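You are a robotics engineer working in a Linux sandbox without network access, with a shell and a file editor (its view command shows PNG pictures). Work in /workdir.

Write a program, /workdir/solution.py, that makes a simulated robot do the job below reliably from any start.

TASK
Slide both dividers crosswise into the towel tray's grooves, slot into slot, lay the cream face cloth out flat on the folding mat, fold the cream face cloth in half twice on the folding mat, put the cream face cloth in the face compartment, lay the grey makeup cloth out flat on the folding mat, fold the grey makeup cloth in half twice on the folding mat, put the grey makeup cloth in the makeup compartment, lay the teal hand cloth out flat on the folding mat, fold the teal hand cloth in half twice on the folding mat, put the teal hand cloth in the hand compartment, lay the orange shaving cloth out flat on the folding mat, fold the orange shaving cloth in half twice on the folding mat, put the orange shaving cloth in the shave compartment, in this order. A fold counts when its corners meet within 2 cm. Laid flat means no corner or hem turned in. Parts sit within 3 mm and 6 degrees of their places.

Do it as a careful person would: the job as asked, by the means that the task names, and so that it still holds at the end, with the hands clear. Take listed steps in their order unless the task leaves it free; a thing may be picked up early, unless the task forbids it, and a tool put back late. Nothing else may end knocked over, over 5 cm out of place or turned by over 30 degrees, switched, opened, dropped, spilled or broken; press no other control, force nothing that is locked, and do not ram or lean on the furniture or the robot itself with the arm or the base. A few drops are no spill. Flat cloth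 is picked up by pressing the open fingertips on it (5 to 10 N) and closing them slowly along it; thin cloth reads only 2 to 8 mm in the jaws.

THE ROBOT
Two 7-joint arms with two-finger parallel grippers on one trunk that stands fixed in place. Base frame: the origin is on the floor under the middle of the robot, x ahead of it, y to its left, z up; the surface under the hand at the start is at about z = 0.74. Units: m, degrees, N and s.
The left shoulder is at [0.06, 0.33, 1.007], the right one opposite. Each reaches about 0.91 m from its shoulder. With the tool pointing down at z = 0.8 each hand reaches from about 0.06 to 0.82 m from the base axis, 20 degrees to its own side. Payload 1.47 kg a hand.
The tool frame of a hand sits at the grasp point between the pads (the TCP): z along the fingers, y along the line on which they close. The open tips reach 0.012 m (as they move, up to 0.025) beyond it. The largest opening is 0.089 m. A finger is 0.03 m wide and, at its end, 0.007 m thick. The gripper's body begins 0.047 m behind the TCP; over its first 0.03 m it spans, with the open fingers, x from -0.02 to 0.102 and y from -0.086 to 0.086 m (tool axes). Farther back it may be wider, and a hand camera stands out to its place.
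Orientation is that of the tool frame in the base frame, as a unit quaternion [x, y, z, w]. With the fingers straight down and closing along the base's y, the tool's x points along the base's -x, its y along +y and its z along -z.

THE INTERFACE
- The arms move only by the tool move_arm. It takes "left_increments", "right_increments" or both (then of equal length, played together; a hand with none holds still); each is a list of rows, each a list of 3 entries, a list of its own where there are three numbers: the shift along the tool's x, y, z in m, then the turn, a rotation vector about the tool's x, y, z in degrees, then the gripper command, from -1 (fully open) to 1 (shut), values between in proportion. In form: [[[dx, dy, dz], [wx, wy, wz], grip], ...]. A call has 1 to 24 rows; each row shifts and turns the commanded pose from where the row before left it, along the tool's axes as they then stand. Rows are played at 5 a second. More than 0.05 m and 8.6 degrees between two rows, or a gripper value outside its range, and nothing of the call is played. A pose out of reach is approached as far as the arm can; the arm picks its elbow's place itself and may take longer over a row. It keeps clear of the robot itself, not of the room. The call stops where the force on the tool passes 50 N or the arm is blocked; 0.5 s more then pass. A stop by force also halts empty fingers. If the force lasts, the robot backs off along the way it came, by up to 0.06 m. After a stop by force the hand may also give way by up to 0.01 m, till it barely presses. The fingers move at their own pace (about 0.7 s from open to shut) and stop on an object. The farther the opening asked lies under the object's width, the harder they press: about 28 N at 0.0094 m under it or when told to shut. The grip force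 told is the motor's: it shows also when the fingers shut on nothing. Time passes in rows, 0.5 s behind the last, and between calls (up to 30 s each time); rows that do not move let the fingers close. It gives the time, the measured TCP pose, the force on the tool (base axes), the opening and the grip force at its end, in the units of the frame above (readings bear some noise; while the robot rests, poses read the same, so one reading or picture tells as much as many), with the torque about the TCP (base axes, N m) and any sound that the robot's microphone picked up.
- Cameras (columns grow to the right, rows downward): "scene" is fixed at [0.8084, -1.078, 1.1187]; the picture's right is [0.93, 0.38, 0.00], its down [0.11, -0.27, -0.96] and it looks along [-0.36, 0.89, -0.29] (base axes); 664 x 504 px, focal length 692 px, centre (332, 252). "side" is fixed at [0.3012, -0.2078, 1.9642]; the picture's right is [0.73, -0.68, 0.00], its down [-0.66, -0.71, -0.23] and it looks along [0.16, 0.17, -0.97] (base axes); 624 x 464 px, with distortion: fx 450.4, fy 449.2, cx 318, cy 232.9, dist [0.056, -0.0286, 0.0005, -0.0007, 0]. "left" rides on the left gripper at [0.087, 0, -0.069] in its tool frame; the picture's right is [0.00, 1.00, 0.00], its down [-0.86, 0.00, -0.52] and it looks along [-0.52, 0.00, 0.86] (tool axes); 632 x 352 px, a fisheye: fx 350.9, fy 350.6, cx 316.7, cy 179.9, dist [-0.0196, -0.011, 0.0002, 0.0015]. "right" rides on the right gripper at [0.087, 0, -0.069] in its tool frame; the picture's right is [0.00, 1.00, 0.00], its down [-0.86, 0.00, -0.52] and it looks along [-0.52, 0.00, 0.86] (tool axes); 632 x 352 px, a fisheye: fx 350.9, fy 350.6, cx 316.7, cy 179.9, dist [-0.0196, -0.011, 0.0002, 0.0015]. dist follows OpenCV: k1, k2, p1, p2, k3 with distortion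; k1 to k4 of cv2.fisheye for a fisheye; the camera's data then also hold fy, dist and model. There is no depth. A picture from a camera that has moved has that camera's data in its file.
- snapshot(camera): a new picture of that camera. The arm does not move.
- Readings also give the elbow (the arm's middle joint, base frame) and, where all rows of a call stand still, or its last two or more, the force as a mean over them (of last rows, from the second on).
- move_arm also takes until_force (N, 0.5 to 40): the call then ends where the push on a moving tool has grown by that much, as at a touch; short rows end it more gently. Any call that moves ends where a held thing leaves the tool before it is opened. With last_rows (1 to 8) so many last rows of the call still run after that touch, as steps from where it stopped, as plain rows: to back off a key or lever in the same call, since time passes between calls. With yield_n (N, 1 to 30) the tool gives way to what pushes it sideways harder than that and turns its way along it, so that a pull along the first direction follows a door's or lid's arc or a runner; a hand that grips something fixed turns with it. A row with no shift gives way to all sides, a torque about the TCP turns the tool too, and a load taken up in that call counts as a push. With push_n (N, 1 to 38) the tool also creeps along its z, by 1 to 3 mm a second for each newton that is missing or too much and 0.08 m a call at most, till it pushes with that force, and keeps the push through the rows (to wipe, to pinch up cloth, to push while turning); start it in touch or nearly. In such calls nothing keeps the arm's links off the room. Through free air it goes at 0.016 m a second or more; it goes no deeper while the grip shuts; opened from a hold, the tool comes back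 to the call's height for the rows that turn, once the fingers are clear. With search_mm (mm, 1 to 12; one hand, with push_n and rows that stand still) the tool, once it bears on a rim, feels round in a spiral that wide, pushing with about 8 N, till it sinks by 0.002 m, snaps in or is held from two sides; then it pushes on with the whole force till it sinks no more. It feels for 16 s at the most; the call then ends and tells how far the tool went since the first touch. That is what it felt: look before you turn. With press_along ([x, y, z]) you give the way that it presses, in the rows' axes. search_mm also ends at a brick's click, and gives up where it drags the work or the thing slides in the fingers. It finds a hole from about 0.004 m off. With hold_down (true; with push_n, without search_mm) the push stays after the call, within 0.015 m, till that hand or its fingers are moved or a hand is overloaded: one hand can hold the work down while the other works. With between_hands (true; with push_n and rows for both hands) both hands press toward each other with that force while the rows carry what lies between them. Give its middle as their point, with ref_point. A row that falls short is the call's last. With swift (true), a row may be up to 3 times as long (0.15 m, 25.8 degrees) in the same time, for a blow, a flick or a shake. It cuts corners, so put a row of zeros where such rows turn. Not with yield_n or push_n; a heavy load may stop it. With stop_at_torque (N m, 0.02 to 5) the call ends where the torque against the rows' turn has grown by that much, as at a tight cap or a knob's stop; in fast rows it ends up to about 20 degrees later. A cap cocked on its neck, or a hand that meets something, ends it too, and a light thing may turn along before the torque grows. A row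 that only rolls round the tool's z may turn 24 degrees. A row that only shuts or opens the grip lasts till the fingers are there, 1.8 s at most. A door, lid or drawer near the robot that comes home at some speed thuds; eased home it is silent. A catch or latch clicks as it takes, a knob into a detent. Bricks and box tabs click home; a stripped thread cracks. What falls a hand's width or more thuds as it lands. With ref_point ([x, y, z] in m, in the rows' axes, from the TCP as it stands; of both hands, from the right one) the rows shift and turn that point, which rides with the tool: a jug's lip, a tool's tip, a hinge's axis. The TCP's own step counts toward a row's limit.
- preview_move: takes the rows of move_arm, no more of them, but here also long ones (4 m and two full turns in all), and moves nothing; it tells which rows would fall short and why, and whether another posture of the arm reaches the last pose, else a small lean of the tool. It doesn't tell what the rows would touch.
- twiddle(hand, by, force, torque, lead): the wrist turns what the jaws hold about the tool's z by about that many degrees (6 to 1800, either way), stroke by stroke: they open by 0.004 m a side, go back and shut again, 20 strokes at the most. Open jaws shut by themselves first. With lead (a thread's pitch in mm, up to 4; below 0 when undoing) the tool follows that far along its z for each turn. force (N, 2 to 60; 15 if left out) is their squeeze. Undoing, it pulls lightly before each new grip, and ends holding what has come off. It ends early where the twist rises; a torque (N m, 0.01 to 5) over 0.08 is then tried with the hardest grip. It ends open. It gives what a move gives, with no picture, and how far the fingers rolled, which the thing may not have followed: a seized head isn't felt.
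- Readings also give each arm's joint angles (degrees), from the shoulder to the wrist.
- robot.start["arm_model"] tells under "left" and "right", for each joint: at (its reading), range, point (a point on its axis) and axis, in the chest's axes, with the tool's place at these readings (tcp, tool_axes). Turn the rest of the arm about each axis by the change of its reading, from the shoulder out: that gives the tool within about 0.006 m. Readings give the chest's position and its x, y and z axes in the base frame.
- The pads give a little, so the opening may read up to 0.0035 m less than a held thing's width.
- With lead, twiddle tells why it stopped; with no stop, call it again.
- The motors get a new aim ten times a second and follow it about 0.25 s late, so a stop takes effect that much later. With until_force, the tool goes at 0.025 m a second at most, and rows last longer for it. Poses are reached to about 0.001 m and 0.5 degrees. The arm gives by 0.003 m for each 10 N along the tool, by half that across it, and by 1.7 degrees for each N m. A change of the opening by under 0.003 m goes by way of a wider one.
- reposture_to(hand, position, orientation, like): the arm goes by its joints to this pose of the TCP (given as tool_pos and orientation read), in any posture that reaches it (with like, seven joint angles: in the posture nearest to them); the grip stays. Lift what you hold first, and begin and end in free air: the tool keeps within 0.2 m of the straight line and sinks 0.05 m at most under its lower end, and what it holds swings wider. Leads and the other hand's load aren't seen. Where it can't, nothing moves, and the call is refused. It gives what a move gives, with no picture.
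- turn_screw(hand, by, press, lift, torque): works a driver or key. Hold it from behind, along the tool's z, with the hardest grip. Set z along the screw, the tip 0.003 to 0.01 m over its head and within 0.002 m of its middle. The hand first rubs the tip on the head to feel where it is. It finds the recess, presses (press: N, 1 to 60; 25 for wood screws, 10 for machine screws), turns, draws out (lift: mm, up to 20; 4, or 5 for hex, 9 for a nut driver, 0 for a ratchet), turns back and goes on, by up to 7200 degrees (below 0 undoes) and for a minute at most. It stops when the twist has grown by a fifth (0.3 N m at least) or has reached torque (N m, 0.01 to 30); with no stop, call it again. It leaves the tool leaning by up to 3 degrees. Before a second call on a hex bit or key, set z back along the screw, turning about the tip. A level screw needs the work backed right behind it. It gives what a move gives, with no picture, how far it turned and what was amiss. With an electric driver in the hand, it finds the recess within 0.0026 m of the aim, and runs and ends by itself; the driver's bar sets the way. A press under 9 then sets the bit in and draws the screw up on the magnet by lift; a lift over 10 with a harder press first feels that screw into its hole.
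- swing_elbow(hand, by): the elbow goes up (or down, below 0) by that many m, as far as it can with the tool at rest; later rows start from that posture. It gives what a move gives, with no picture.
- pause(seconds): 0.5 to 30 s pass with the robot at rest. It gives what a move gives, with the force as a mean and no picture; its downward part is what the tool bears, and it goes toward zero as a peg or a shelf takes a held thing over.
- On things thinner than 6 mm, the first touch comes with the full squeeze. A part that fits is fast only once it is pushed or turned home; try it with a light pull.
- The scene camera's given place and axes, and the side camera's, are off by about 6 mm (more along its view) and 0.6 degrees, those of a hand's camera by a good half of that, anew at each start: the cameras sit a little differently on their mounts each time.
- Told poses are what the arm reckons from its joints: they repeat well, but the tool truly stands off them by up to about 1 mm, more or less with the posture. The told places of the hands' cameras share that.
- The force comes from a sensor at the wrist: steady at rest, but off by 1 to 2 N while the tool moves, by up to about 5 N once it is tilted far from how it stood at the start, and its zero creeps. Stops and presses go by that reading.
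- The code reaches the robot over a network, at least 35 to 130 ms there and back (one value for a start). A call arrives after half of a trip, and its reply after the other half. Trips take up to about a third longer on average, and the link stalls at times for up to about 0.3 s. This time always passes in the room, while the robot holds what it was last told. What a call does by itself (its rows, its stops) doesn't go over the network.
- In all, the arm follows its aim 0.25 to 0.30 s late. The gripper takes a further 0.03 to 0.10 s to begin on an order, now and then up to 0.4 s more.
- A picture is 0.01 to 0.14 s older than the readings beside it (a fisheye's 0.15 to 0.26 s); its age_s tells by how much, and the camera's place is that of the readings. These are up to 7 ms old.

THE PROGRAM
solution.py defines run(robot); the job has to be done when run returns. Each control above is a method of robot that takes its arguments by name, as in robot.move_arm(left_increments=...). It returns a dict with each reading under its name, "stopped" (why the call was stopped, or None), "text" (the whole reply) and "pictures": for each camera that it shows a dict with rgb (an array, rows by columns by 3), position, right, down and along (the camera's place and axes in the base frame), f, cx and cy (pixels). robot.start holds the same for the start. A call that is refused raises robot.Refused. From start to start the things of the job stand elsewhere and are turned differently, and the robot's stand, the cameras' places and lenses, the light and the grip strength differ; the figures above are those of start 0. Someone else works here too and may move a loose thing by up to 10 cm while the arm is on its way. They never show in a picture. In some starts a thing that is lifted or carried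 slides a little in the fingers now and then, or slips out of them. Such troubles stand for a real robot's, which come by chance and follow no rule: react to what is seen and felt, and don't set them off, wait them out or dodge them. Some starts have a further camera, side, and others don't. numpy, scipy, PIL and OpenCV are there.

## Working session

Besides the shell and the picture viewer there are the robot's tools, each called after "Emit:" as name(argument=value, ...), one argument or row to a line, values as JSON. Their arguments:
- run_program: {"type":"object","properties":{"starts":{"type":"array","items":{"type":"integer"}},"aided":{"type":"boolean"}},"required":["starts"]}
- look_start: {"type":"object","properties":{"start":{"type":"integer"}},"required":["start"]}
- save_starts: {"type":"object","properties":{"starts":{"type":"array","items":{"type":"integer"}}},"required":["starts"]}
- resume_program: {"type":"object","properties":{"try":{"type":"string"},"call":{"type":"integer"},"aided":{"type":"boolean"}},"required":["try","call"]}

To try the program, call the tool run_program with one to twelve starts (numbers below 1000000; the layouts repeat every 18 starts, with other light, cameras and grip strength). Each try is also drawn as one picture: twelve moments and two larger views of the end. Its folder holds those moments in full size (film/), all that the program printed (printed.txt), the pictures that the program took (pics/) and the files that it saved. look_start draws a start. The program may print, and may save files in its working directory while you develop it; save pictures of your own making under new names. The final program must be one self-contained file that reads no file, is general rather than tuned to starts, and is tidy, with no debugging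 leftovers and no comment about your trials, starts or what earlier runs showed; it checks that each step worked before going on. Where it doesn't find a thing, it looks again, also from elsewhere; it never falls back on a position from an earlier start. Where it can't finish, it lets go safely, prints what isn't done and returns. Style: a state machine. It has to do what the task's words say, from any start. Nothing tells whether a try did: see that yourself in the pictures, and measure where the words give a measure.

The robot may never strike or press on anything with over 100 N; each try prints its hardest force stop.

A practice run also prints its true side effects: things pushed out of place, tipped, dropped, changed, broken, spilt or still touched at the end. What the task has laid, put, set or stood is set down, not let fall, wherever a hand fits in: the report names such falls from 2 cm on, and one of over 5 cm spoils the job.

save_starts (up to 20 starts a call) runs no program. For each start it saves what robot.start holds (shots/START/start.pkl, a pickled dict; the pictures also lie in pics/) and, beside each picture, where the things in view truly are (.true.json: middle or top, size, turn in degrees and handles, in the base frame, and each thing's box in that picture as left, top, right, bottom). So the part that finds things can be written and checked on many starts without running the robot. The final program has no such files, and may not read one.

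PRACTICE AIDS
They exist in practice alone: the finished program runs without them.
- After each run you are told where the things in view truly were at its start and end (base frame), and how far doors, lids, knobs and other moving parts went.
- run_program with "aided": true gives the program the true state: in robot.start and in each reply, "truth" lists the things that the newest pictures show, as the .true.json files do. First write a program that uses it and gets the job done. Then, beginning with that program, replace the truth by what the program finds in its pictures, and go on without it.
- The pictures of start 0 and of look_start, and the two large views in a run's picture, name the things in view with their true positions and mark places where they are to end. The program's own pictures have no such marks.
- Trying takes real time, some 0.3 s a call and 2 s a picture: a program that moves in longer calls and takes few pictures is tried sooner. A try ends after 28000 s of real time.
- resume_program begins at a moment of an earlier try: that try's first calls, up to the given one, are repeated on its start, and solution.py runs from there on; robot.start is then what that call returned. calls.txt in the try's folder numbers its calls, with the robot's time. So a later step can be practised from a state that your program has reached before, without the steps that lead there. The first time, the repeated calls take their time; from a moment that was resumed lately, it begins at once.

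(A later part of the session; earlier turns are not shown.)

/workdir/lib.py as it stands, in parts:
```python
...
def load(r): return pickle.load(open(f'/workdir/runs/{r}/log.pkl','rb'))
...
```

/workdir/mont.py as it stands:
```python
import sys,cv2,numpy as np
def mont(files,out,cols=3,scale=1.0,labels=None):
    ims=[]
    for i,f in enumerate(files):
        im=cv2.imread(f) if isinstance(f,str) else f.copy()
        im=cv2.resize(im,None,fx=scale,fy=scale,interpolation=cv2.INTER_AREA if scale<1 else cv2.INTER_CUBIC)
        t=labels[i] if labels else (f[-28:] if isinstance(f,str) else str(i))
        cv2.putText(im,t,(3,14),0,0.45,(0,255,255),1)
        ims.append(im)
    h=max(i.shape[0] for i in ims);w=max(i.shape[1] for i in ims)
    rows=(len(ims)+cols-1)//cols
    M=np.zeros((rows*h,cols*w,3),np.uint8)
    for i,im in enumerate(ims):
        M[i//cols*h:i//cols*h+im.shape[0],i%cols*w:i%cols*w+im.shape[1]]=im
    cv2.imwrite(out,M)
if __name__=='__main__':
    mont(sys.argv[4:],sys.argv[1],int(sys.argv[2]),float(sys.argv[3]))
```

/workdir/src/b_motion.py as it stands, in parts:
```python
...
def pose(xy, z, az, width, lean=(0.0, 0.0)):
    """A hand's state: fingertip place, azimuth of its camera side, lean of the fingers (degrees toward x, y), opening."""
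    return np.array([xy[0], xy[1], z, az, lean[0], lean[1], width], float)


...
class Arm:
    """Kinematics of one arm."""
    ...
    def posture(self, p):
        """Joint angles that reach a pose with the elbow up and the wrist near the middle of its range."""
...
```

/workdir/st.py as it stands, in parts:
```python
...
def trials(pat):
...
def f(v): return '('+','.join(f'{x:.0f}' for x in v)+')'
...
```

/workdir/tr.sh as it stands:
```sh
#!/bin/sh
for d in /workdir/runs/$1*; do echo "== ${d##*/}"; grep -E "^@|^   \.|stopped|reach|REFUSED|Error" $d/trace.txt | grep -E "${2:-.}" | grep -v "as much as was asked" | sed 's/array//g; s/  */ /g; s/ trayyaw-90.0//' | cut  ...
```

```bash
cd /workdir && for d in runs/03[0-5]*; do grep -h "out of reach" $d/trace.txt | sed 's/.*out of reach/out of reach/' | cut -c1-250; done | head -40; python st.py 036 f2 scoop++ held++ laid STOW; python st.py 034 f2 laid STOW
```

```text
out of reach, approached as far as the arm can': "row 2 (row 2: the arm would meet the robot's body; short by 0.004 m and 0.0 degrees)"}
out of reach, approached as far as the arm can': 'row 10 (row 10: joint 1 at its end (1 is at the shoulder); short by 0.011 m and 0.0 degrees)'}
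out of reach, approached as far as the arm can': 'row 8 (row 8: joint 1 at its end (1 is at the shoulder); short by 0.053 m and 9.0 degrees)', 'stops so far': '1, the hardest at 54 N'}
{'f1_slack': [0, 0.003], 'f1_deep': [0.02, 0.023], 'st_deep': [0.058, 0.063], 'lim2': [0, 0.03]}
3130 cr 1101 1:(-1,9,6)(-7,12,6) f:(-1,14)(-2,1)(3,-1)=16/20h41 
3131 cr 1111 1:(-2,7,6)(-5,8,6) f:(-1,8)(-1,6)(0,-3)=11/18h42 s:(-5,11)(-8,8)(-2,0)=12/29h43 h:(0,14)(3,12)(11,3)=16/31h61 l:(2,11)(15,14)(12,0)=21/24h38 S:(2,12)(15,14)(11,0)=21/24h39 
3131 gr 0101 1:(0,9,13)(-6,10,9) INSPECT
3131 gr 0101 1:(-2,8,5)(-8,8,5) f:(-1,7)(-7,3)(-3,-8)=15/21h32 s:(-4,7)(-8,1)(-7,-8)=15/24h44 h:(-4,4)(-5,-1)(-3,-10)=14/29h64 l:(-7,8)(-16,1)(-18,-12)=23/26h31 S:(-7,8)(-17,2)(-18,-12)=23/28h31 
3131 te 0011 1:(-1,10,7)(-9,10,8) f:(-1,11)(-4,7)(3,-1)=13/18h39 
3132 cr 0011 1:(-1,8,6)(-19,12,9) f:(-1,9)(-13,-2)(3,-3)=16/21h41 s:(-7,10)(-7,4)(25,12)=33/63h60 h:(-2,14)(5,14)(55,17)=58/82h74 l:(-1,14)(-11,6)(3,2)=15/21h42 S:(0,13)(-11,6)(4,1)=16/21h43 
3132 gr 1101 1:(1,9,7)(-9,12,5) f:(1,9)(1,0)(7,-3)=13/20h41 s:(-4,10)(0,8)(27,6)=31/65h62 h:(1,13)(10,9)(46,8)=47/68h76 l:(4,10)(13,5)(14,-1)=15/24h37 S:(4,10)(12,5)(14,-2)=16/24h38 
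3132 te 1111 1:(-1,6,6)(-10,10,4) f:(-1,7)(-2,0)(3,-5)=13/20h35 s:(-5,7)(-1,7)(21,6)=26/63h62 h:(-2,5)(7,4)(43,-1)=45/69h82 l:(0,11)(6,6)(8,-3)=16/21h35 S:(1,11)(7,7)(8,-2)=15/21h34 
3132 or 0110 1:(-2,9,12)(-6,9,10) f:(-3,8)(-4,5)(-1,-4)=12/21h42 s:(-7,8)(-6,7)(0,-1)=11/31h42 h:(-6,4)(-2,3)(6,-6)=16/36h62 l:(2,12)(8,11)(7,-2)=15/20h40 S:(2,12)(8,11)(8,-2)=15/21h41 INSPECT
3133 cr 0101 1:(3,8,11)(-12,14,8) f:(2,8)(-2,6)(6,-1)=11/22h36 
3134 cr 1101 1:(9,7,4)(-4,11,8) f:(10,10)(4,7)(3,-5)=17/20h40 s:(2,24)(1,21)(6,12)=24/28h40 h:(5,19)(6,16)(14,7)=20/24h60 l:(6,11)(4,9)(0,-4)=16/20h41 S:(7,11)(4,9)(0,-5)=17/21h41 
3134 gr 1111 1:(1,5,6)(-7,10,7) f:(1,6)(0,5)(3,-4)=10/19h42 s:(-5,11)(-8,8)(-2,1)=12/30h43 h:(1,15)(3,12)(13,5)=16/33h61 l:(1,11)(13,13)(12,0)=18/22h40 S:(1,10)(13,13)(12,-1)=18/23h41 
3134 te 0011 1:(-1,4,10)(-9,8,5) INSPECT
3134 te 0011 1:(7,2,8)(-11,6,8) f:(7,3)(2,8)(8,-1)=11/21h41 s:(-2,7)(-8,11)(6,11)=14/34h48 h:(7,12)(4,18)(28,15)=32/47h74 l:(3,4)(5,13)(9,1)=14/19h42 S:(4,5)(6,13)(9,1)=14/19h43 
3134 or 0000 1:(-3,8,12)(-6,9,7) f:(-3,8)(-5,6)(-3,-4)=12/23h39 s:(-5,6)(-2,10)(1,-1)=11/32h43 h:(-2,4)(3,4)(6,-8)=14/37h61 l:(2,8)(4,8)(2,-6)=14/20h39 S:(2,9)(3,8)(2,-6)=15/20h40 INSPECT
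3135 cr 0011 1:(0,8,13)(-5,10,12) f:(0,8)(-2,8)(2,-4)=13/24h41 s:(-6,8)(-7,9)(-3,-1)=11/29h44 h:(6,15)(7,15)(12,3)=17/35h62 l:(-2,11)(1,14)(-1,-2)=16/18h39 S:(-2,11)(1,13)(-2,-3)=16/18h40 
3135 gr 1001 1:(0,7,11)(-13,15,7) f:(-1,7)(-3,7)(5,-3)=13/22h34 s:(0,7)(-1,12)(30,22)=37/62h53 h:(2,3)(4,9)(45,18)=48/62h71 l:(-1,5)(2,10)(8,0)=12/21h37 S:(-1,6)(3,11)(8,0)=12/21h36 
3135 te 1001 1:(4,11,10)(-11,14,3) f:(3,11)(-3,5)(5,-1)=12/20h39 s:(-4,11)(-5,9)(18,8)=23/62h62 h:(-1,10)(1,6)(40,4)=41/68h78 l:(4,11)(8,10)(10,-1)=13/21h39 S:(4,11)(8,9)(11,-2)=15/21h40 
3135 or 0010 1:(-5,8,11)(-6,10,10) f:(-6,7)(-7,5)(-4,-4)=11/22h43 s:(-7,6)(-6,6)(-2,-1)=9/30h43 h:(-5,5)(-1,4)(3,-6)=14/33h61 l:(-21,6)(-20,5)(-23,-12)=26/30h38 S:(-22,6)(-21,4)(-23,-12)=26/30h38 INSPECT
{'f1_deep': [0.024, 0.032], 'f2_deep': [0.031, 0.034], 'st_off': [0.05, 0.064], 'st_deep': [0.06, 0.068]}
3124 cr 1101 1:(12,7,8)(-3,8,5) f:(11,7)(-2,11)(-2,1)=14/19h41 l:(2,10)(-5,14)(-4,2)=15/17h41 S:(3,10)(-5,15)(-4,2)=16/18h41 
3124 gr 0000 1:(-5,7,8)(-14,10,6) f:(-6,6)(-4,19)(7,6)=19/25h41 l:(-12,2)(-7,17)(6,6)=18/26h40 S:(-12,2)(-7,16)(7,5)=19/26h41 
3124 te 1101 1:(1,3,7)(-15,11,8) f:(1,4)(0,14)(9,3)=14/26h36 l:(2,6)(10,17)(14,6)=20/28h36 S:(2,6)(10,18)(15,7)=21/28h36 
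3124 or 0100 1:(-1,7,6)(-10,9,6) f:(-2,5)(3,15)(8,4)=15/20h30 l:(-2,11)(4,20)(4,7)=20/23h31 S:(-3,12)(3,21)(4,8)=21/24h31 
3125 cr 1110 1:(3,6,7)(0,6,8) f:(3,7)(2,12)(-2,-2)=15/22h41 l:(1,7)(4,12)(-10,-4)=21/22h37 S:(1,7)(4,11)(-11,-5)=22/23h38 
3125 gr 1000 1:(-11,-9,9)(36,2,7) f:(-10,-7)(29,7)(-9,-8)=41/42h38 l:(0,-2)(41,11)(0,-5)=44/44h33 S:(-1,-2)(40,10)(-1,-5)=44/44h33 
3125 te 0010 1:(10,13,9)(-5,12,7) f:(10,15)(-1,11)(3,9)=18/24h34 l:(8,18)(-3,13)(-1,9)=20/20h35 S:(8,18)(-2,13)(0,9)=20/20h35 
3125 or 0111 1:(-3,9,11)(-7,9,11) f:(-2,17)(-3,15)(2,11)=17/24h38 l:(5,18)(4,16)(5,10)=19/20h38 S:(6,18)(5,16)(5,10)=19/20h39 
3126 cr 0011 1:(7,6,11)(-8,10,11) f:(7,6)(-3,5)(1,-1)=10/23h37 l:(7,8)(8,9)(8,-1)=12/22h40 S:(8,9)(8,10)(9,0)=13/22h41 
3126 gr 1100 1:(14,8,4)(1,11,5) f:(14,7)(5,10)(-1,-1)=17/21h40 l:(13,16)(5,21)(-6,8)=22/26h40 S:(15,16)(6,20)(-7,7)=24/26h40 
3126 te 1110 1:(232,9,12)(246,26,3) RECOVER
3126 te 1110 1:(10,8,6)(-12,12,7) f:(10,9)(0,7)(9,2)=13/20h43 l:(7,12)(-2,12)(4,5)=14/18h40 S:(6,13)(-2,12)(4,5)=14/19h41 
3126 or 1010 1:(11,4,8)(-12,11,2) f:(11,4)(2,12)(11,2)=13/22h40 l:(6,4)(-1,12)(2,1)=12/18h42 S:(6,3)(-1,12)(2,-1)=13/18h42 
3127 cr 1000 1:(14,8,3)(6,9,6) f:(13,7)(10,10)(0,2)=15/18h40 l:(2,3)(3,7)(-9,-4)=16/18h41 S:(2,3)(3,7)(-9,-4)=16/18h40 
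3127 gr 0001 1:(10,10,6)(0,13,6) f:(9,9)(3,6)(-4,-8)=21/24h39 l:(7,10)(8,12)(-4,-10)=25/25h41 S:(7,11)(7,12)(-5,-10)=25/26h41 
3127 te 1011 1:(6,7,10)(0,12,3) f:(8,11)(3,7)(-5,-11)=26/27h39 l:(10,13)(11,12)(-2,-9)=25/27h40 S:(9,14)(10,13)(-4,-8)=26/27h41 
3127 or 1110 1:(10,8,6)(0,11,0) f:(10,9)(1,7)(-3,-1)=16/19h35 l:(9,10)(1,11)(-8,1)=19/20h34 S:(10,10)(1,11)(-7,1)=19/20h34 
3128 cr 1101 1:(16,9,3)(-14,16,8) f:(16,10)(-2,9)(8,7)=19/22h43 l:(14,10)(5,13)(12,10)=17/20h46 S:(14,11)(4,14)(12,10)=18/20h46 
3128 gr 1110 1:(13,9,6)(2,13,6) f:(13,10)(3,4)(-2,0)=18/22h40 l:(10,14)(-2,11)(-11,6)=22/24h38 S:(10,14)(-2,11)(-11,5)=23/25h38 
3128 te 0011 1:(-1,9,7)(-8,14,10) f:(0,10)(-6,4)(2,2)=10/24h31 l:(4,17)(8,15)(9,10)=17/23h32 S:(4,17)(8,14)(8,9)=17/23h31 
3128 or 0001 1:(11,8,6)(1,10,5) f:(11,7)(7,8)(0,-2)=14/19h41 l:(9,7)(7,9)(-3,-5)=17/19h41 S:(8,7)(7,9)(-4,-5)=18/19h41 
3129 cr 0011 1:(2,7,10)(-9,7,10) f:(1,7)(4,11)(9,0)=12/25h35 l:(2,8)(15,15)(15,2)=21/25h34 S:(1,9)(14,16)(14,3)=21/25h34 
3129 gr 0100 1:(10,7,5)(0,11,6) f:(9,7)(1,4)(-2,-4)=16/20h40 l:(4,6)(-3,5)(-10,-8)=20/22h41 S:(5,6)(-3,4)(-10,-8)=21/22h41 
3129 te 0101 1:(236,-27,13)(237,-14,22) RECOVER
3129 te 0101 1:(10,9,11)(-1,11,11) f:(10,11)(1,2)(2,-1)=15/19h38 l:(4,16)(-7,7)(-7,3)=17/21h37 S:(5,16)(-7,7)(-7,2)=18/21h37 
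3129 or 0011 1:(-6,9,7)(-11,12,6) f:(-6,8)(-12,4)(-2,0)=13/19h43 l:(-3,10)(-2,11)(3,1)=11/17h41 S:(-3,10)(-3,11)(2,0)=12/17h41 
```

```bash
cd /workdir && cat > t16.py <<'E'
from lib import *
L=load('036_start3130'); print(L[0][2]['arm_model']['right']['range'])
for i in range(108,126):
    n,k,r=L[i]
    if 'right_joint angles' in r and n!='snapshot': print(i,n,r['right_tool_pos'],r['right_joint angles'],r['right_elbow'])
A=Arm(L[0][2],'right')
for y in (.0,.1,.15,.2,.25): print(y,A.posture(pose((.31,y),.76,90,.06)))
for run in ('036_start3132','036_start3134','036_start3135','036_start3131'):
  L=load(run); print(run)
  for i,(n,k,r) in enumerate(L):
    if k.get('push_n') and 'right_increments' in k and 'left_increments' not in k and len(k['right_increments'])==15 and r['right_tool_pos'][1]>-.03: print(i,L[i-1][0],L[i-2][0],r['right_tool_pos'],r['right_joint angles'],r['right_grip_width'])
E
python t16.py
```

```text
[[-175.0, 175.0], [-116.0, 118.0], [-175.0, 175.0], [-3.0, 181.0], [-175.0, 175.0], [-95.0, 178.0], [-175.0, 175.0]]
108 move_arm [0.285, 0.02, 0.8308] [57.5, 2.6, -0.2, 138.9, -0.4, 38.4, 147.4] [0.0951, -0.2749, 1.297]
109 move_arm [0.3136, 0.0176, 0.825] [57.6, 6.9, -4.6, 134.2, 4.9, 40.9, 139.0] [0.1101, -0.2591, 1.292]
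110 move_arm [0.2813, -0.0252, 0.9404] [58.4, -11.0, -1.8, 132.1, -5.3, 65.5, 148.8] [0.0591, -0.3341, 1.3049]
113 move_arm [0.3517, -0.0168, 0.7741] [60.1, 11.3, -12.9, 142.5, 22.2, 21.5, 28.2] [0.124, -0.2431, 1.2841]
114 move_arm [0.3535, -0.0052, 0.7703] [45.6, 12.2, 2.8, 143.1, 59.3, 15.5, -7.4] [0.1368, -0.2471, 1.282]
115 move_arm [0.3558, 0.2045, 0.7854] [66.6, 39.6, -6.7, 92.0, 5.3, 48.7, 58.7] [0.1559, -0.1241, 1.1999]
116 move_arm [0.3552, 0.2173, 0.8439] [66.9, 36.6, -6.7, 86.4, 4.4, 57.2, 59.9] [0.1508, -0.1331, 1.2109]
117 move_arm [0.3554, 0.1882, 0.8356] [67.3, 30.6, -8.8, 98.7, 8.2, 48.3, 55.2] [0.1422, -0.1538, 1.233]
118 move_arm [0.2812, -0.0241, 0.9452] [76.2, -11.4, -18.4, 131.1, -8.7, 67.1, 152.3] [0.0741, -0.3432, 1.3042]
121 move_arm [0.4755, -0.3183, 1.0493] [83.2, -71.3, -58.4, 125.9, -46.3, 79.1, -21.9] [0.0729, -0.602, 1.1272]
123 move_arm [0.3227, 0.133, 0.8865] [175.3, -52.2, -94.7, 110.8, -63.4, 73.4, 14.2] [0.2979, -0.2969, 1.1828]
124 move_arm [0.3224, 0.1341, 0.8856] [175.4, -56.9, -92.1, 110.2, -67.2, 77.2, 15.8] [0.31, -0.298, 1.1651]
125 move_arm [0.3232, 0.1334, 0.8845] [175.3, -56.9, -92.2, 110.3, -67.3, 77.1, 15.7] [0.31, -0.298, 1.1651]
0.0 [ 52.237   9.751   0.605 140.584  -0.2    29.671 -37.013]
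0.1 [ 58.973  21.858   0.866 122.195  -0.545  35.955 -29.801]
0.15 [ 61.656  28.41    0.889 111.504  -0.653  40.096 -27.081]
0.2 [ 64.     35.567   0.864  99.4    -0.709  45.045 -24.814]
0.25 [ 66.073  43.76    0.8    85.131  -0.71   51.12  -22.922]
036_start3132
121 move_arm snapshot [0.3243, 0.1218, 0.7738] [94.6, 27.5, -30.4, 125.1, -23.4, 23.3, -0.2] 0.0148
185 move_arm reposture_to [0.3283, 0.1258, 0.7741] [79.6, 25.7, -15.8, 122.8, -36.0, 26.7, 7.7] 0.0153
241 move_arm snapshot [0.3316, 0.1238, 0.774] [109.6, 34.3, -45.0, 125.0, 2.6, 21.2, -20.8] 0.016
307 move_arm reposture_to [0.3363, 0.1246, 0.7739] [79.0, 26.0, -16.3, 122.6, -35.7, 26.0, 7.1] 0.0172
036_start3134
113 move_arm snapshot [0.3273, 0.1286, 0.7745] [90.1, 27.5, -26.1, 123.1, -25.2, 24.7, 0.3] 0.0135
179 move_arm reposture_to [0.3376, 0.1285, 0.7738] [78.5, 26.5, -15.7, 121.7, -35.3, 26.4, 6.8] 0.0167
314 move_arm reposture_to [0.3355, 0.1256, 0.7732] [79.0, 26.2, -16.0, 122.3, -35.8, 26.4, 7.0] 0.0167
377 move_arm reposture_to [0.3352, 0.1266, 0.7739] [78.9, 26.2, -15.9, 122.1, -35.7, 26.5, 7.2] 0.0165
036_start3135
127 move_arm reposture_to [0.2735, 0.0739, 0.7745] [77.2, 15.7, -10.2, 136.4, -48.7, 26.3, 20.8] 0.0165
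186 move_arm snapshot [0.2676, 0.0731, 0.7755] [129.2, 27.7, -57.2, 140.3, -0.6, 17.4, -13.3] 0.014
251 move_arm reposture_to [0.2728, 0.0769, 0.7741] [79.0, 16.1, -11.7, 136.0, -47.6, 26.0, 21.0] 0.0151
310 move_arm reposture_to [0.274, 0.0702, 0.7739] [79.4, 15.4, -12.6, 137.1, -48.7, 25.8, 21.2] 0.0157
036_start3131
108 move_arm snapshot [0.299, 0.0433, 0.7699] [7.7, 18.0, 46.4, 148.7, 15.1, 1.5, 36.5] 0.008
118 move_arm snapshot [0.2836, 0.2252, 0.7732] [104.0, 41.8, -33.7, 104.7, -3.7, 33.2, -8.3] 0.0168
228 move_arm snapshot [0.3013, 0.042, 0.7698] [88.9, 15.3, -29.2, 141.5, 73.4, 17.9, -7.0] 0.0083
241 move_arm snapshot [0.2698, 0.2221, 0.7738] [114.7, 45.6, -44.0, 106.5, 11.4, 33.2, -18.1] 0.0152
287 move_arm snapshot [0.3004, 0.047, 0.7697] [40.0, 14.0, 20.2, 143.8, 54.1, 7.0, 7.2] 0.008
```

```bash
cd /workdir && cat > t17.py <<'E'
from st import *
for pat in sys.argv[1:]:
  for t in trials(pat):
    S=t['S']
    if 'STOW' not in S or 'laid' not in S: continue
    sc=[k for k in S if k.startswith('scoop')][-1]; he=[k for k in S if k.startswith('held')][-1]
    o=[1,0,3,2]
    c0=S['f2']['c'][o]; c1=S[sc]['c'][o]; c2=S[he]['c'][o]; c3=S['laid']['c'][o]; c4=S['STOW']['c'][o]
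    d=(c4-c4[0])-(c0-c0[0])
    print(t['run'][9:],t['item'][:2],t['T']['st_off'],t['T']['st_deep'],'w',round(S[sc]['a'][0]*1e3,1),'scoop dx',f((c1-c0)[:,0]),'z',f(c1[:,2]),'| held z',f(c2[:,2]),'| rel dx',f((c3-c2)[:,0]),'dy',f((c3-c2)[:,1]),'z',f(c3[:,2]),'| sm',f((c4-c3)[:,0]),'| tot',f(d[1:,0]),f(d[1:,1]))
E
python t17.py 036 034
```

```text
3131 cr 0.056 0.063 w 16.8 scoop dx (24,20,17,22) z (3,12,25,32) | held z (27,40,49,56) | rel dx (-37,-35,-25,-36) dy (11,8,13,8) z (5,10,17,22) | sm (-2,-2,-2,-3) | tot (3,16,11) (4,8,3)
3131 gr 0.056 0.058 w 15.2 scoop dx (21,18,20,17) z (4,9,12,25) | held z (20,28,34,47) | rel dx (-18,-21,-29,-33) dy (6,10,8,4) z (5,8,11,20) | sm (-1,-1,-2,-1) | tot (-6,-10,-15) (1,-1,-4)
3132 cr 0.056 0.063 w 14.8 scoop dx (14,8,20,36) z (3,6,13,60) | held z (15,36,47,74) | rel dx (-19,-18,-35,-71) dy (22,22,14,7) z (5,8,16,25) | sm (0,1,0,1) | tot (1,2,1) (4,8,4)
3132 gr 0.056 0.058 w 15.3 scoop dx (15,10,14,35) z (3,7,23,62) | held z (27,34,47,76) | rel dx (-28,-25,-25,-60) dy (16,13,12,7) z (5,10,19,24) | sm (0,0,-1,0) | tot (3,11,7) (1,5,1)
3132 te 0.056 0.063 w 16.0 scoop dx (19,15,20,37) z (3,9,22,62) | held z (28,37,49,82) | rel dx (-31,-29,-32,-66) dy (6,12,8,4) z (6,10,19,24) | sm (0,1,1,0) | tot (2,9,5) (4,7,3)
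3132 or 0.056 0.063 w 17.2 scoop dx (21,17,19,22) z (3,11,18,34) | held z (23,38,45,58) | rel dx (-41,-33,-31,-40) dy (2,10,10,6) z (5,11,17,24) | sm (0,0,0,1) | tot (5,12,9) (4,6,2)
3134 cr 0.056 0.058 w 13.5 scoop dx (14,6,11,17) z (3,16,22,28) | held z (35,42,49,53) | rel dx (-18,-17,-20,-32) dy (17,9,10,6) z (5,9,16,21) | sm (0,1,0,0) | tot (-3,0,-3) (1,2,0)
3134 gr 0.056 0.063 w 16.7 scoop dx (25,19,17,20) z (3,13,24,33) | held z (28,42,51,58) | rel dx (-34,-34,-24,-35) dy (14,10,15,9) z (5,10,17,22) | sm (0,0,0,0) | tot (0,13,9) (4,8,3)
3134 te 0.056 0.063 w 16.7 scoop dx (22,13,12,20) z (14,18,24,46) | held z (40,47,54,74) | rel dx (-27,-31,-26,-46) dy (21,13,16,7) z (5,9,14,22) | sm (0,1,1,0) | tot (-3,4,1) (2,5,2)
3134 or 0.056 0.058 w 16.5 scoop dx (15,13,18,19) z (3,12,22,35) | held z (20,37,45,56) | rel dx (-29,-25,-28,-33) dy (4,8,8,6) z (5,12,17,24) | sm (0,0,-1,0) | tot (5,8,5) (1,2,-2)
3135 cr 0.056 0.063 w 16.5 scoop dx (21,15,16,16) z (3,10,17,32) | held z (24,36,43,57) | rel dx (-29,-37,-35,-42) dy (9,5,8,4) z (5,11,15,23) | sm (-1,-1,-1,-2) | tot (-2,3,-4) (3,5,1)
3135 gr 0.056 0.058 w 14.0 scoop dx (6,7,8,31) z (3,7,11,52) | held z (27,37,41,65) | rel dx (-11,-14,-13,-48) dy (20,22,21,2) z (5,11,16,24) | sm (1,1,2,1) | tot (0,6,3) (-1,4,3)
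3135 te 0.056 0.058 w 15.1 scoop dx (18,11,16,31) z (3,9,16,62) | held z (23,35,41,78) | rel dx (-29,-24,-22,-59) dy (12,13,16,7) z (5,10,16,23) | sm (-2,-2,-2,-1) | tot (1,11,6) (0,4,-1)
3135 or 0.056 0.063 w 15.7 scoop dx (18,17,19,20) z (3,8,17,33) | held z (25,35,43,57) | rel dx (-12,-28,-31,-38) dy (9,10,10,3) z (5,5,11,20) | sm (0,-1,-1,0) | tot (-16,-14,-19) (-1,-1,-8)
3124 cr 0.05 0.068 w 15.7 scoop dx (35,22,26,30) z (5,17,18,26) | held z (11,39,44,50) | rel dx (-28,-39,-37,-42) dy (11,1,4,-1) z (5,8,13,21) | sm (0,1,0,0) | tot (-8,-3,-2) (3,4,1)
3124 gr 0.05 0.06 w 12.5 scoop dx (25,28,11,21) z (5,13,20,45) | held z (22,39,50,65) | rel dx (-28,-45,-30,-45) dy (8,0,11,3) z (5,8,15,27) | sm (1,1,1,2) | tot (-6,-3,0) (-4,-3,-1)
3124 te 0.05 0.068 w 16.3 scoop dx (37,34,23,34) z (3,10,17,56) | held z (20,35,45,76) | rel dx (-54,-54,-34,-66) dy (-2,0,10,1) z (6,10,15,29) | sm (1,1,1,2) | tot (1,10,6) (2,4,4)
3124 or 0.05 0.06 w 16.0 scoop dx (34,38,22,25) z (2,7,24,52) | held z (7,26,45,71) | rel dx (-34,-46,-34,-55) dy (3,4,4,2) z (5,9,16,22) | sm (-1,-2,-2,-1) | tot (-1,0,-4) (7,6,4)
3125 cr 0.064 0.06 w 12.4 scoop dx (8,5,8,13) z (4,17,27,34) | held z (12,32,46,52) | rel dx (-5,-9,-14,-32) dy (11,14,8,6) z (5,10,15,22) | sm (-3,-3,-3,-4) | tot (-2,2,-9) (0,-1,-3)
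3125 gr 0.05 0.06 w 13.3 scoop dx (15,24,8,21) z (15,12,29,21) | held z (30,33,33,41) | rel dx (-32,-29,-15,-30) dy (1,10,3,8) z (5,12,18,17) | sm (-4,-5,-5,-5) | tot (9,11,8) (5,3,3)
3125 te 0.064 0.06 w 13.6 scoop dx (21,2,11,14) z (3,11,16,44) | held z (11,37,43,65) | rel dx (-17,-13,-28,-42) dy (22,10,9,7) z (5,9,14,23) | sm (0,0,1,1) | tot (-2,-1,-3) (3,2,-0)
3125 or 0.064 0.068 w 16.0 scoop dx (23,13,13,18) z (4,9,15,35) | held z (31,39,50,62) | rel dx (-29,-19,-30,-43) dy (17,19,15,7) z (5,5,12,21) | sm (-1,0,0,-1) | tot (8,8,3) (1,1,-1)
3126 cr 0.064 0.068 w 13.3 scoop dx (12,9,15,18) z (3,27,29,49) | held z (31,53,57,69) | rel dx (-18,-29,-25,-39) dy (30,8,13,7) z (5,10,15,25) | sm (0,1,0,1) | tot (1,11,8) (3,5,1)
3126 gr 0.05 0.06 w 11.6 scoop dx (27,11,18,23) z (17,22,44,58) | held z (26,39,61,73) | rel dx (-24,-16,-33,-50) dy (-2,-1,1,1) z (9,7,15,23) | sm (0,2,1,-1) | tot (1,1,-6) (9,10,8)
3126 te 0.064 0.06 w 14.0 scoop dx (13,2,8,20) z (11,9,11,54) | held z (7,37,42,69) | rel dx (-21,-19,-25,-60) dy (24,10,17,5) z (5,8,14,22) | sm (0,-1,0,0) | tot (-4,-2,-5) (4,5,3)
3126 or 0.064 0.06 w 13.3 scoop dx (14,6,7,19) z (14,10,16,50) | held z (31,31,40,65) | rel dx (-15,-10,-11,-46) dy (19,12,19,5) z (5,9,18,23) | sm (0,0,0,0) | tot (-5,-3,-9) (-1,-0,-3)
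3127 cr 0.05 0.06 w 15.1 scoop dx (26,11,13,20) z (3,22,33,32) | held z (32,51,59,63) | rel dx (-17,-22,-26,-35) dy (17,7,12,10) z (5,10,16,20) | sm (1,1,1,1) | tot (-11,-7,-9) (-4,-3,-6)
3127 gr 0.05 0.068 w 14.0 scoop dx (29,19,21,33) z (11,19,23,27) | held z (34,45,50,50) | rel dx (-41,-35,-32,-48) dy (5,5,11,1) z (5,8,18,18) | sm (0,0,-1,-1) | tot (-2,4,-1) (2,6,-2)
3127 te 0.064 0.068 w 14.3 scoop dx (19,15,18,28) z (3,27,31,30) | held z (21,47,53,54) | rel dx (-33,-37,-34,-52) dy (18,7,9,6) z (5,8,15,17) | sm (1,0,0,-1) | tot (1,7,1) (3,6,3)
3127 or 0.064 0.06 w 14.0 scoop dx (15,9,12,17) z (11,13,23,30) | held z (5,22,39,46) | rel dx (-8,-4,-11,-25) dy (16,13,13,6) z (5,9,14,15) | sm (0,1,0,1) | tot (0,0,-4) (1,4,2)
3128 cr 0.05 0.068 w 15.2 scoop dx (31,14,24,27) z (3,22,14,49) | held z (25,46,42,73) | rel dx (-41,-32,-30,-54) dy (9,4,15,7) z (10,9,13,22) | sm (0,0,-1,0) | tot (-2,6,4) (1,5,3)
3128 gr 0.064 0.06 w 12.7 scoop dx (7,-1,1,8) z (12,9,17,44) | held z (24,30,42,75) | rel dx (-10,-4,-10,-52) dy (11,8,17,9) z (6,10,17,19) | sm (0,0,0,0) | tot (-3,-5,-9) (4,7,5)
3128 te 0.064 0.068 w 16.4 scoop dx (13,9,19,49) z (4,10,23,71) | held z (24,33,48,81) | rel dx (-31,-27,-31,-87) dy (4,13,13,18) z (5,8,15,24) | sm (-1,-1,-1,-2) | tot (4,14,6) (7,10,7)
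3128 or 0.05 0.068 w 13.9 scoop dx (26,17,18,25) z (4,23,28,30) | held z (33,46,54,55) | rel dx (-30,-31,-34,-45) dy (16,7,8,4) z (6,10,16,19) | sm (2,1,2,1) | tot (-3,0,-4) (0,1,-3)
3129 cr 0.064 0.068 w 15.1 scoop dx (22,17,13,20) z (3,6,17,44) | held z (35,35,47,67) | rel dx (-35,-35,-25,-44) dy (30,23,16,6) z (5,14,18,25) | sm (0,-1,-1,-1) | tot (0,10,5) (2,5,3)
3129 gr 0.05 0.06 w 15.1 scoop dx (11,5,9,14) z (3,21,29,32) | held z (34,48,61,62) | rel dx (-15,-25,-30,-38) dy (13,2,8,4) z (5,11,18,20) | sm (2,3,2,2) | tot (-4,-4,-8) (-1,0,-4)
3129 te 0.05 0.068 w 15.7 scoop dx (33,24,29,24) z (3,18,14,26) | held z (9,44,42,53) | rel dx (-24,-30,-36,-38) dy (12,4,7,4) z (5,8,13,20) | sm (-2,-1,-2,-2) | tot (-5,-8,-9) (5,5,3)
3129 or 0.064 0.068 w 16.4 scoop dx (11,13,16,38) z (3,7,18,68) | held z (21,32,42,80) | rel dx (-23,-23,-23,-75) dy (18,17,20,7) z (5,9,18,22) | sm (-1,-1,-2,-2) | tot (3,9,4) (2,7,0)
```

```bash
cd /workdir && ./tr.sh 036 "\. tray|\. gaps" 260 | sed 's/ open.*//'
```

```text
== 036_start3130
 . gaps [[-0.0013, 0.0111], [-0.0076, 0.014]] | [[-124,-125,6],[-131,-113,12],[-124,142,11],[-123,133,5]]
== 036_start3131
 . gaps [[-0.0007, 0.0089], [-0.0066, 0.0112]] | [[-127,-127,6],[-132,-119,12],[-127,138,11],[-125,131,5]]
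 . tray [[-0.0083, 0.0109], [-0.0091, 0.0103], [-0.0091, 0.0103]] 0.0137 | [[-78,-260,22],[-74,-246,17],[-87,-248,10],[-89,-260,5]]
 . gaps [[-0.002, -0.0018], [-0.0061, 0.0124]] | [[-125,128,3],[-125,137,16],[-132,-120,12],[-126,-130,3]]
 . gaps [[-0.0024, 0.0103], [-0.0144, 0.0092]] | [[-128,127,6],[-131,-129,5],[-139,-121,10],[-130,135,11]]
 . tray [[0.0126, 0.02], [0.0019, 0.0126], [0.0015, 0.0116]] 0.0236 | [[-63,-425,5],[-81,-437,22],[-80,-423,12],[-70,-417,8]]
 . gaps [[0.0031, 0.0104], [-0.0104, 0.0087]] | [[-124,-123,8],[-133,-113,16],[-124,143,10],[-123,133,3]]
== 036_start3132
 . gaps [[0.0003, 0.0099], [-0.0079, 0.0095]] | [[-124,-130,4],[-143,-118,13],[-127,137,11],[-126,129,5]]
 . tray [[-0.0046, 0.012], [-0.0158, 0.0031], [-0.0158, 0.0031]] 0.0161 | [[-82,-261,25],[-97,-256,16],[-86,-249,8],[-86,-262,5]]
 . gaps [[0.0007, 0.0092], [-0.0085, 0.0122]] | [[-123,-126,4],[-132,-114,9],[-125,141,11],[-126,132,4]]
 . tray [[-0.0096, 0.0111], [-0.0104, 0.0106], [-0.0109, 0.0097]] 0.0149 | [[-80,-430,24],[-82,-423,19],[-90,-418,10],[-94,-428,5]]
 . gaps [[-0.0032, 0.0074], [-0.0091, 0.0092]] | [[-135,-118,8],[-128,136,11],[-127,130,5],[-125,-128,4]]
 . tray [[-0.0062, 0.0134], [-0.0072, 0.0131], [-0.0078, 0.0124]] 0.0149 | [[105,-253,19],[99,-249,10],[98,-260,5],[106,-262,24]]
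 . gaps [[-0.0042, 0.0089], [-0.0078, 0.011]] | [[-121,131,3],[-123,140,15],[-131,-117,13],[-125,-126,3]]
 . tray [[-0.0045, 0.0131], [-0.0052, 0.0124], [-0.0052, 0.0124]] 0.0138 | [[90,-432,5],[92,-420,12],[98,-421,17],[98,-434,24]]
== 036_start3133
 . gaps [[0.0022, 0.0099], [-0.0141, 0.0112]] | [[-115,151,14],[-145,-102,16],[-133,-116,8],[-118,143,3]]
== 036_start3134
 . gaps [[0.0053, 0.0094], [-0.0127, 0.0134]] | [[-133,-121,4],[-137,-110,12],[-117,142,11],[-126,135,7]]
 . tray [[0.0057, 0.0132], [0.005, 0.0126], [0.005, 0.0126]] 0.0144 | [[-77,-268,21],[-73,-254,16],[-70,-252,9],[-77,-263,5]]
 . gaps [[-0.0005, 0.0074], [-0.008, 0.0105]] | [[-126,-123,5],[-133,-113,12],[-122,141,11],[-123,136,5]]
 . tray [[-0.0093, 0.0098], [-0.0101, 0.0094], [-0.0105, 0.0085]] 0.0138 | [[-70,-434,22],[-69,-420,18],[-81,-423,10],[-82,-433,5]]
 . gaps [[-0.0016, -0.0052], [-0.0104, 0.0113]] | [[-124,135,13],[-130,-119,14],[-121,-127,9],[-123,131,3]]
 . gaps [[0.0085, 0.0045], [-0.0104, 0.0057]] | [[-121,-127,5],[-132,-121,13],[-116,134,11],[-123,132,3]]
 . tray [[-0.001, 0.0111], [-0.0019, 0.0106], [-0.0079, -0.0039]] 0.0165 | [[114,-256,22],[111,-244,14],[109,-252,9],[105,-257,5]]
 . gaps [[-0.0055, 0.0115], [-0.0044, 0.0111]] | [[-115,131,3],[-118,139,15],[-125,-117,10],[-119,-126,3]]
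 . tray [[0.0016, 0.0134], [0.0016, 0.0134], [0.001, 0.0127]] 0.0135 | [[107,-423,5],[109,-414,12],[110,-415,17],[109,-429,24]]
== 036_start3135
 . gaps [[-0.0031, 0.0086], [-0.006, 0.0135]] | [[-135,-120,15],[-130,-130,3],[-132,128,3],[-132,136,16]]
 . tray [[0.0047, 0.0165], [0.0038, 0.0161], [0.001, 0.0121]] 0.0172 | [[-84,-249,15],[-87,-265,23],[-85,-262,5],[-87,-251,11]]
 . gaps [[0.0014, 0.0082], [-0.0137, 0.0122]] | [[-132,134,14],[-142,-117,13],[-129,-132,6],[-132,127,3]]
 . tray [[-0.0053, 0.0096], [-0.0053, 0.0096], [-0.0092, 0.0006]] 0.011 | [[-73,-418,11],[-69,-413,16],[-64,-424,24],[-72,-424,5]]
 . gaps [[0.0009, 0.0095], [-0.0105, 0.0148]] | [[-130,-126,11],[-141,-112,14],[-128,143,13],[-132,132,3]]
 . tray [[-0.0061, 0.0116], [-0.0061, 0.0116], [-0.0111, -0.0003]] 0.0131 | [[107,-255,23],[104,-244,16],[100,-242,10],[96,-253,5]]
 . gaps [[-0.0071, 0.0074], [-0.0064, 0.0104]] | [[-130,126,3],[-135,134,14],[-136,-122,13],[-130,-132,3]]
 . tray [[0.0037, 0.0163], [0.0029, 0.0156], [0.0029, 0.0156]] 0.0167 | [[122,-424,5],[100,-418,5],[101,-420,11],[99,-436,20]]
```

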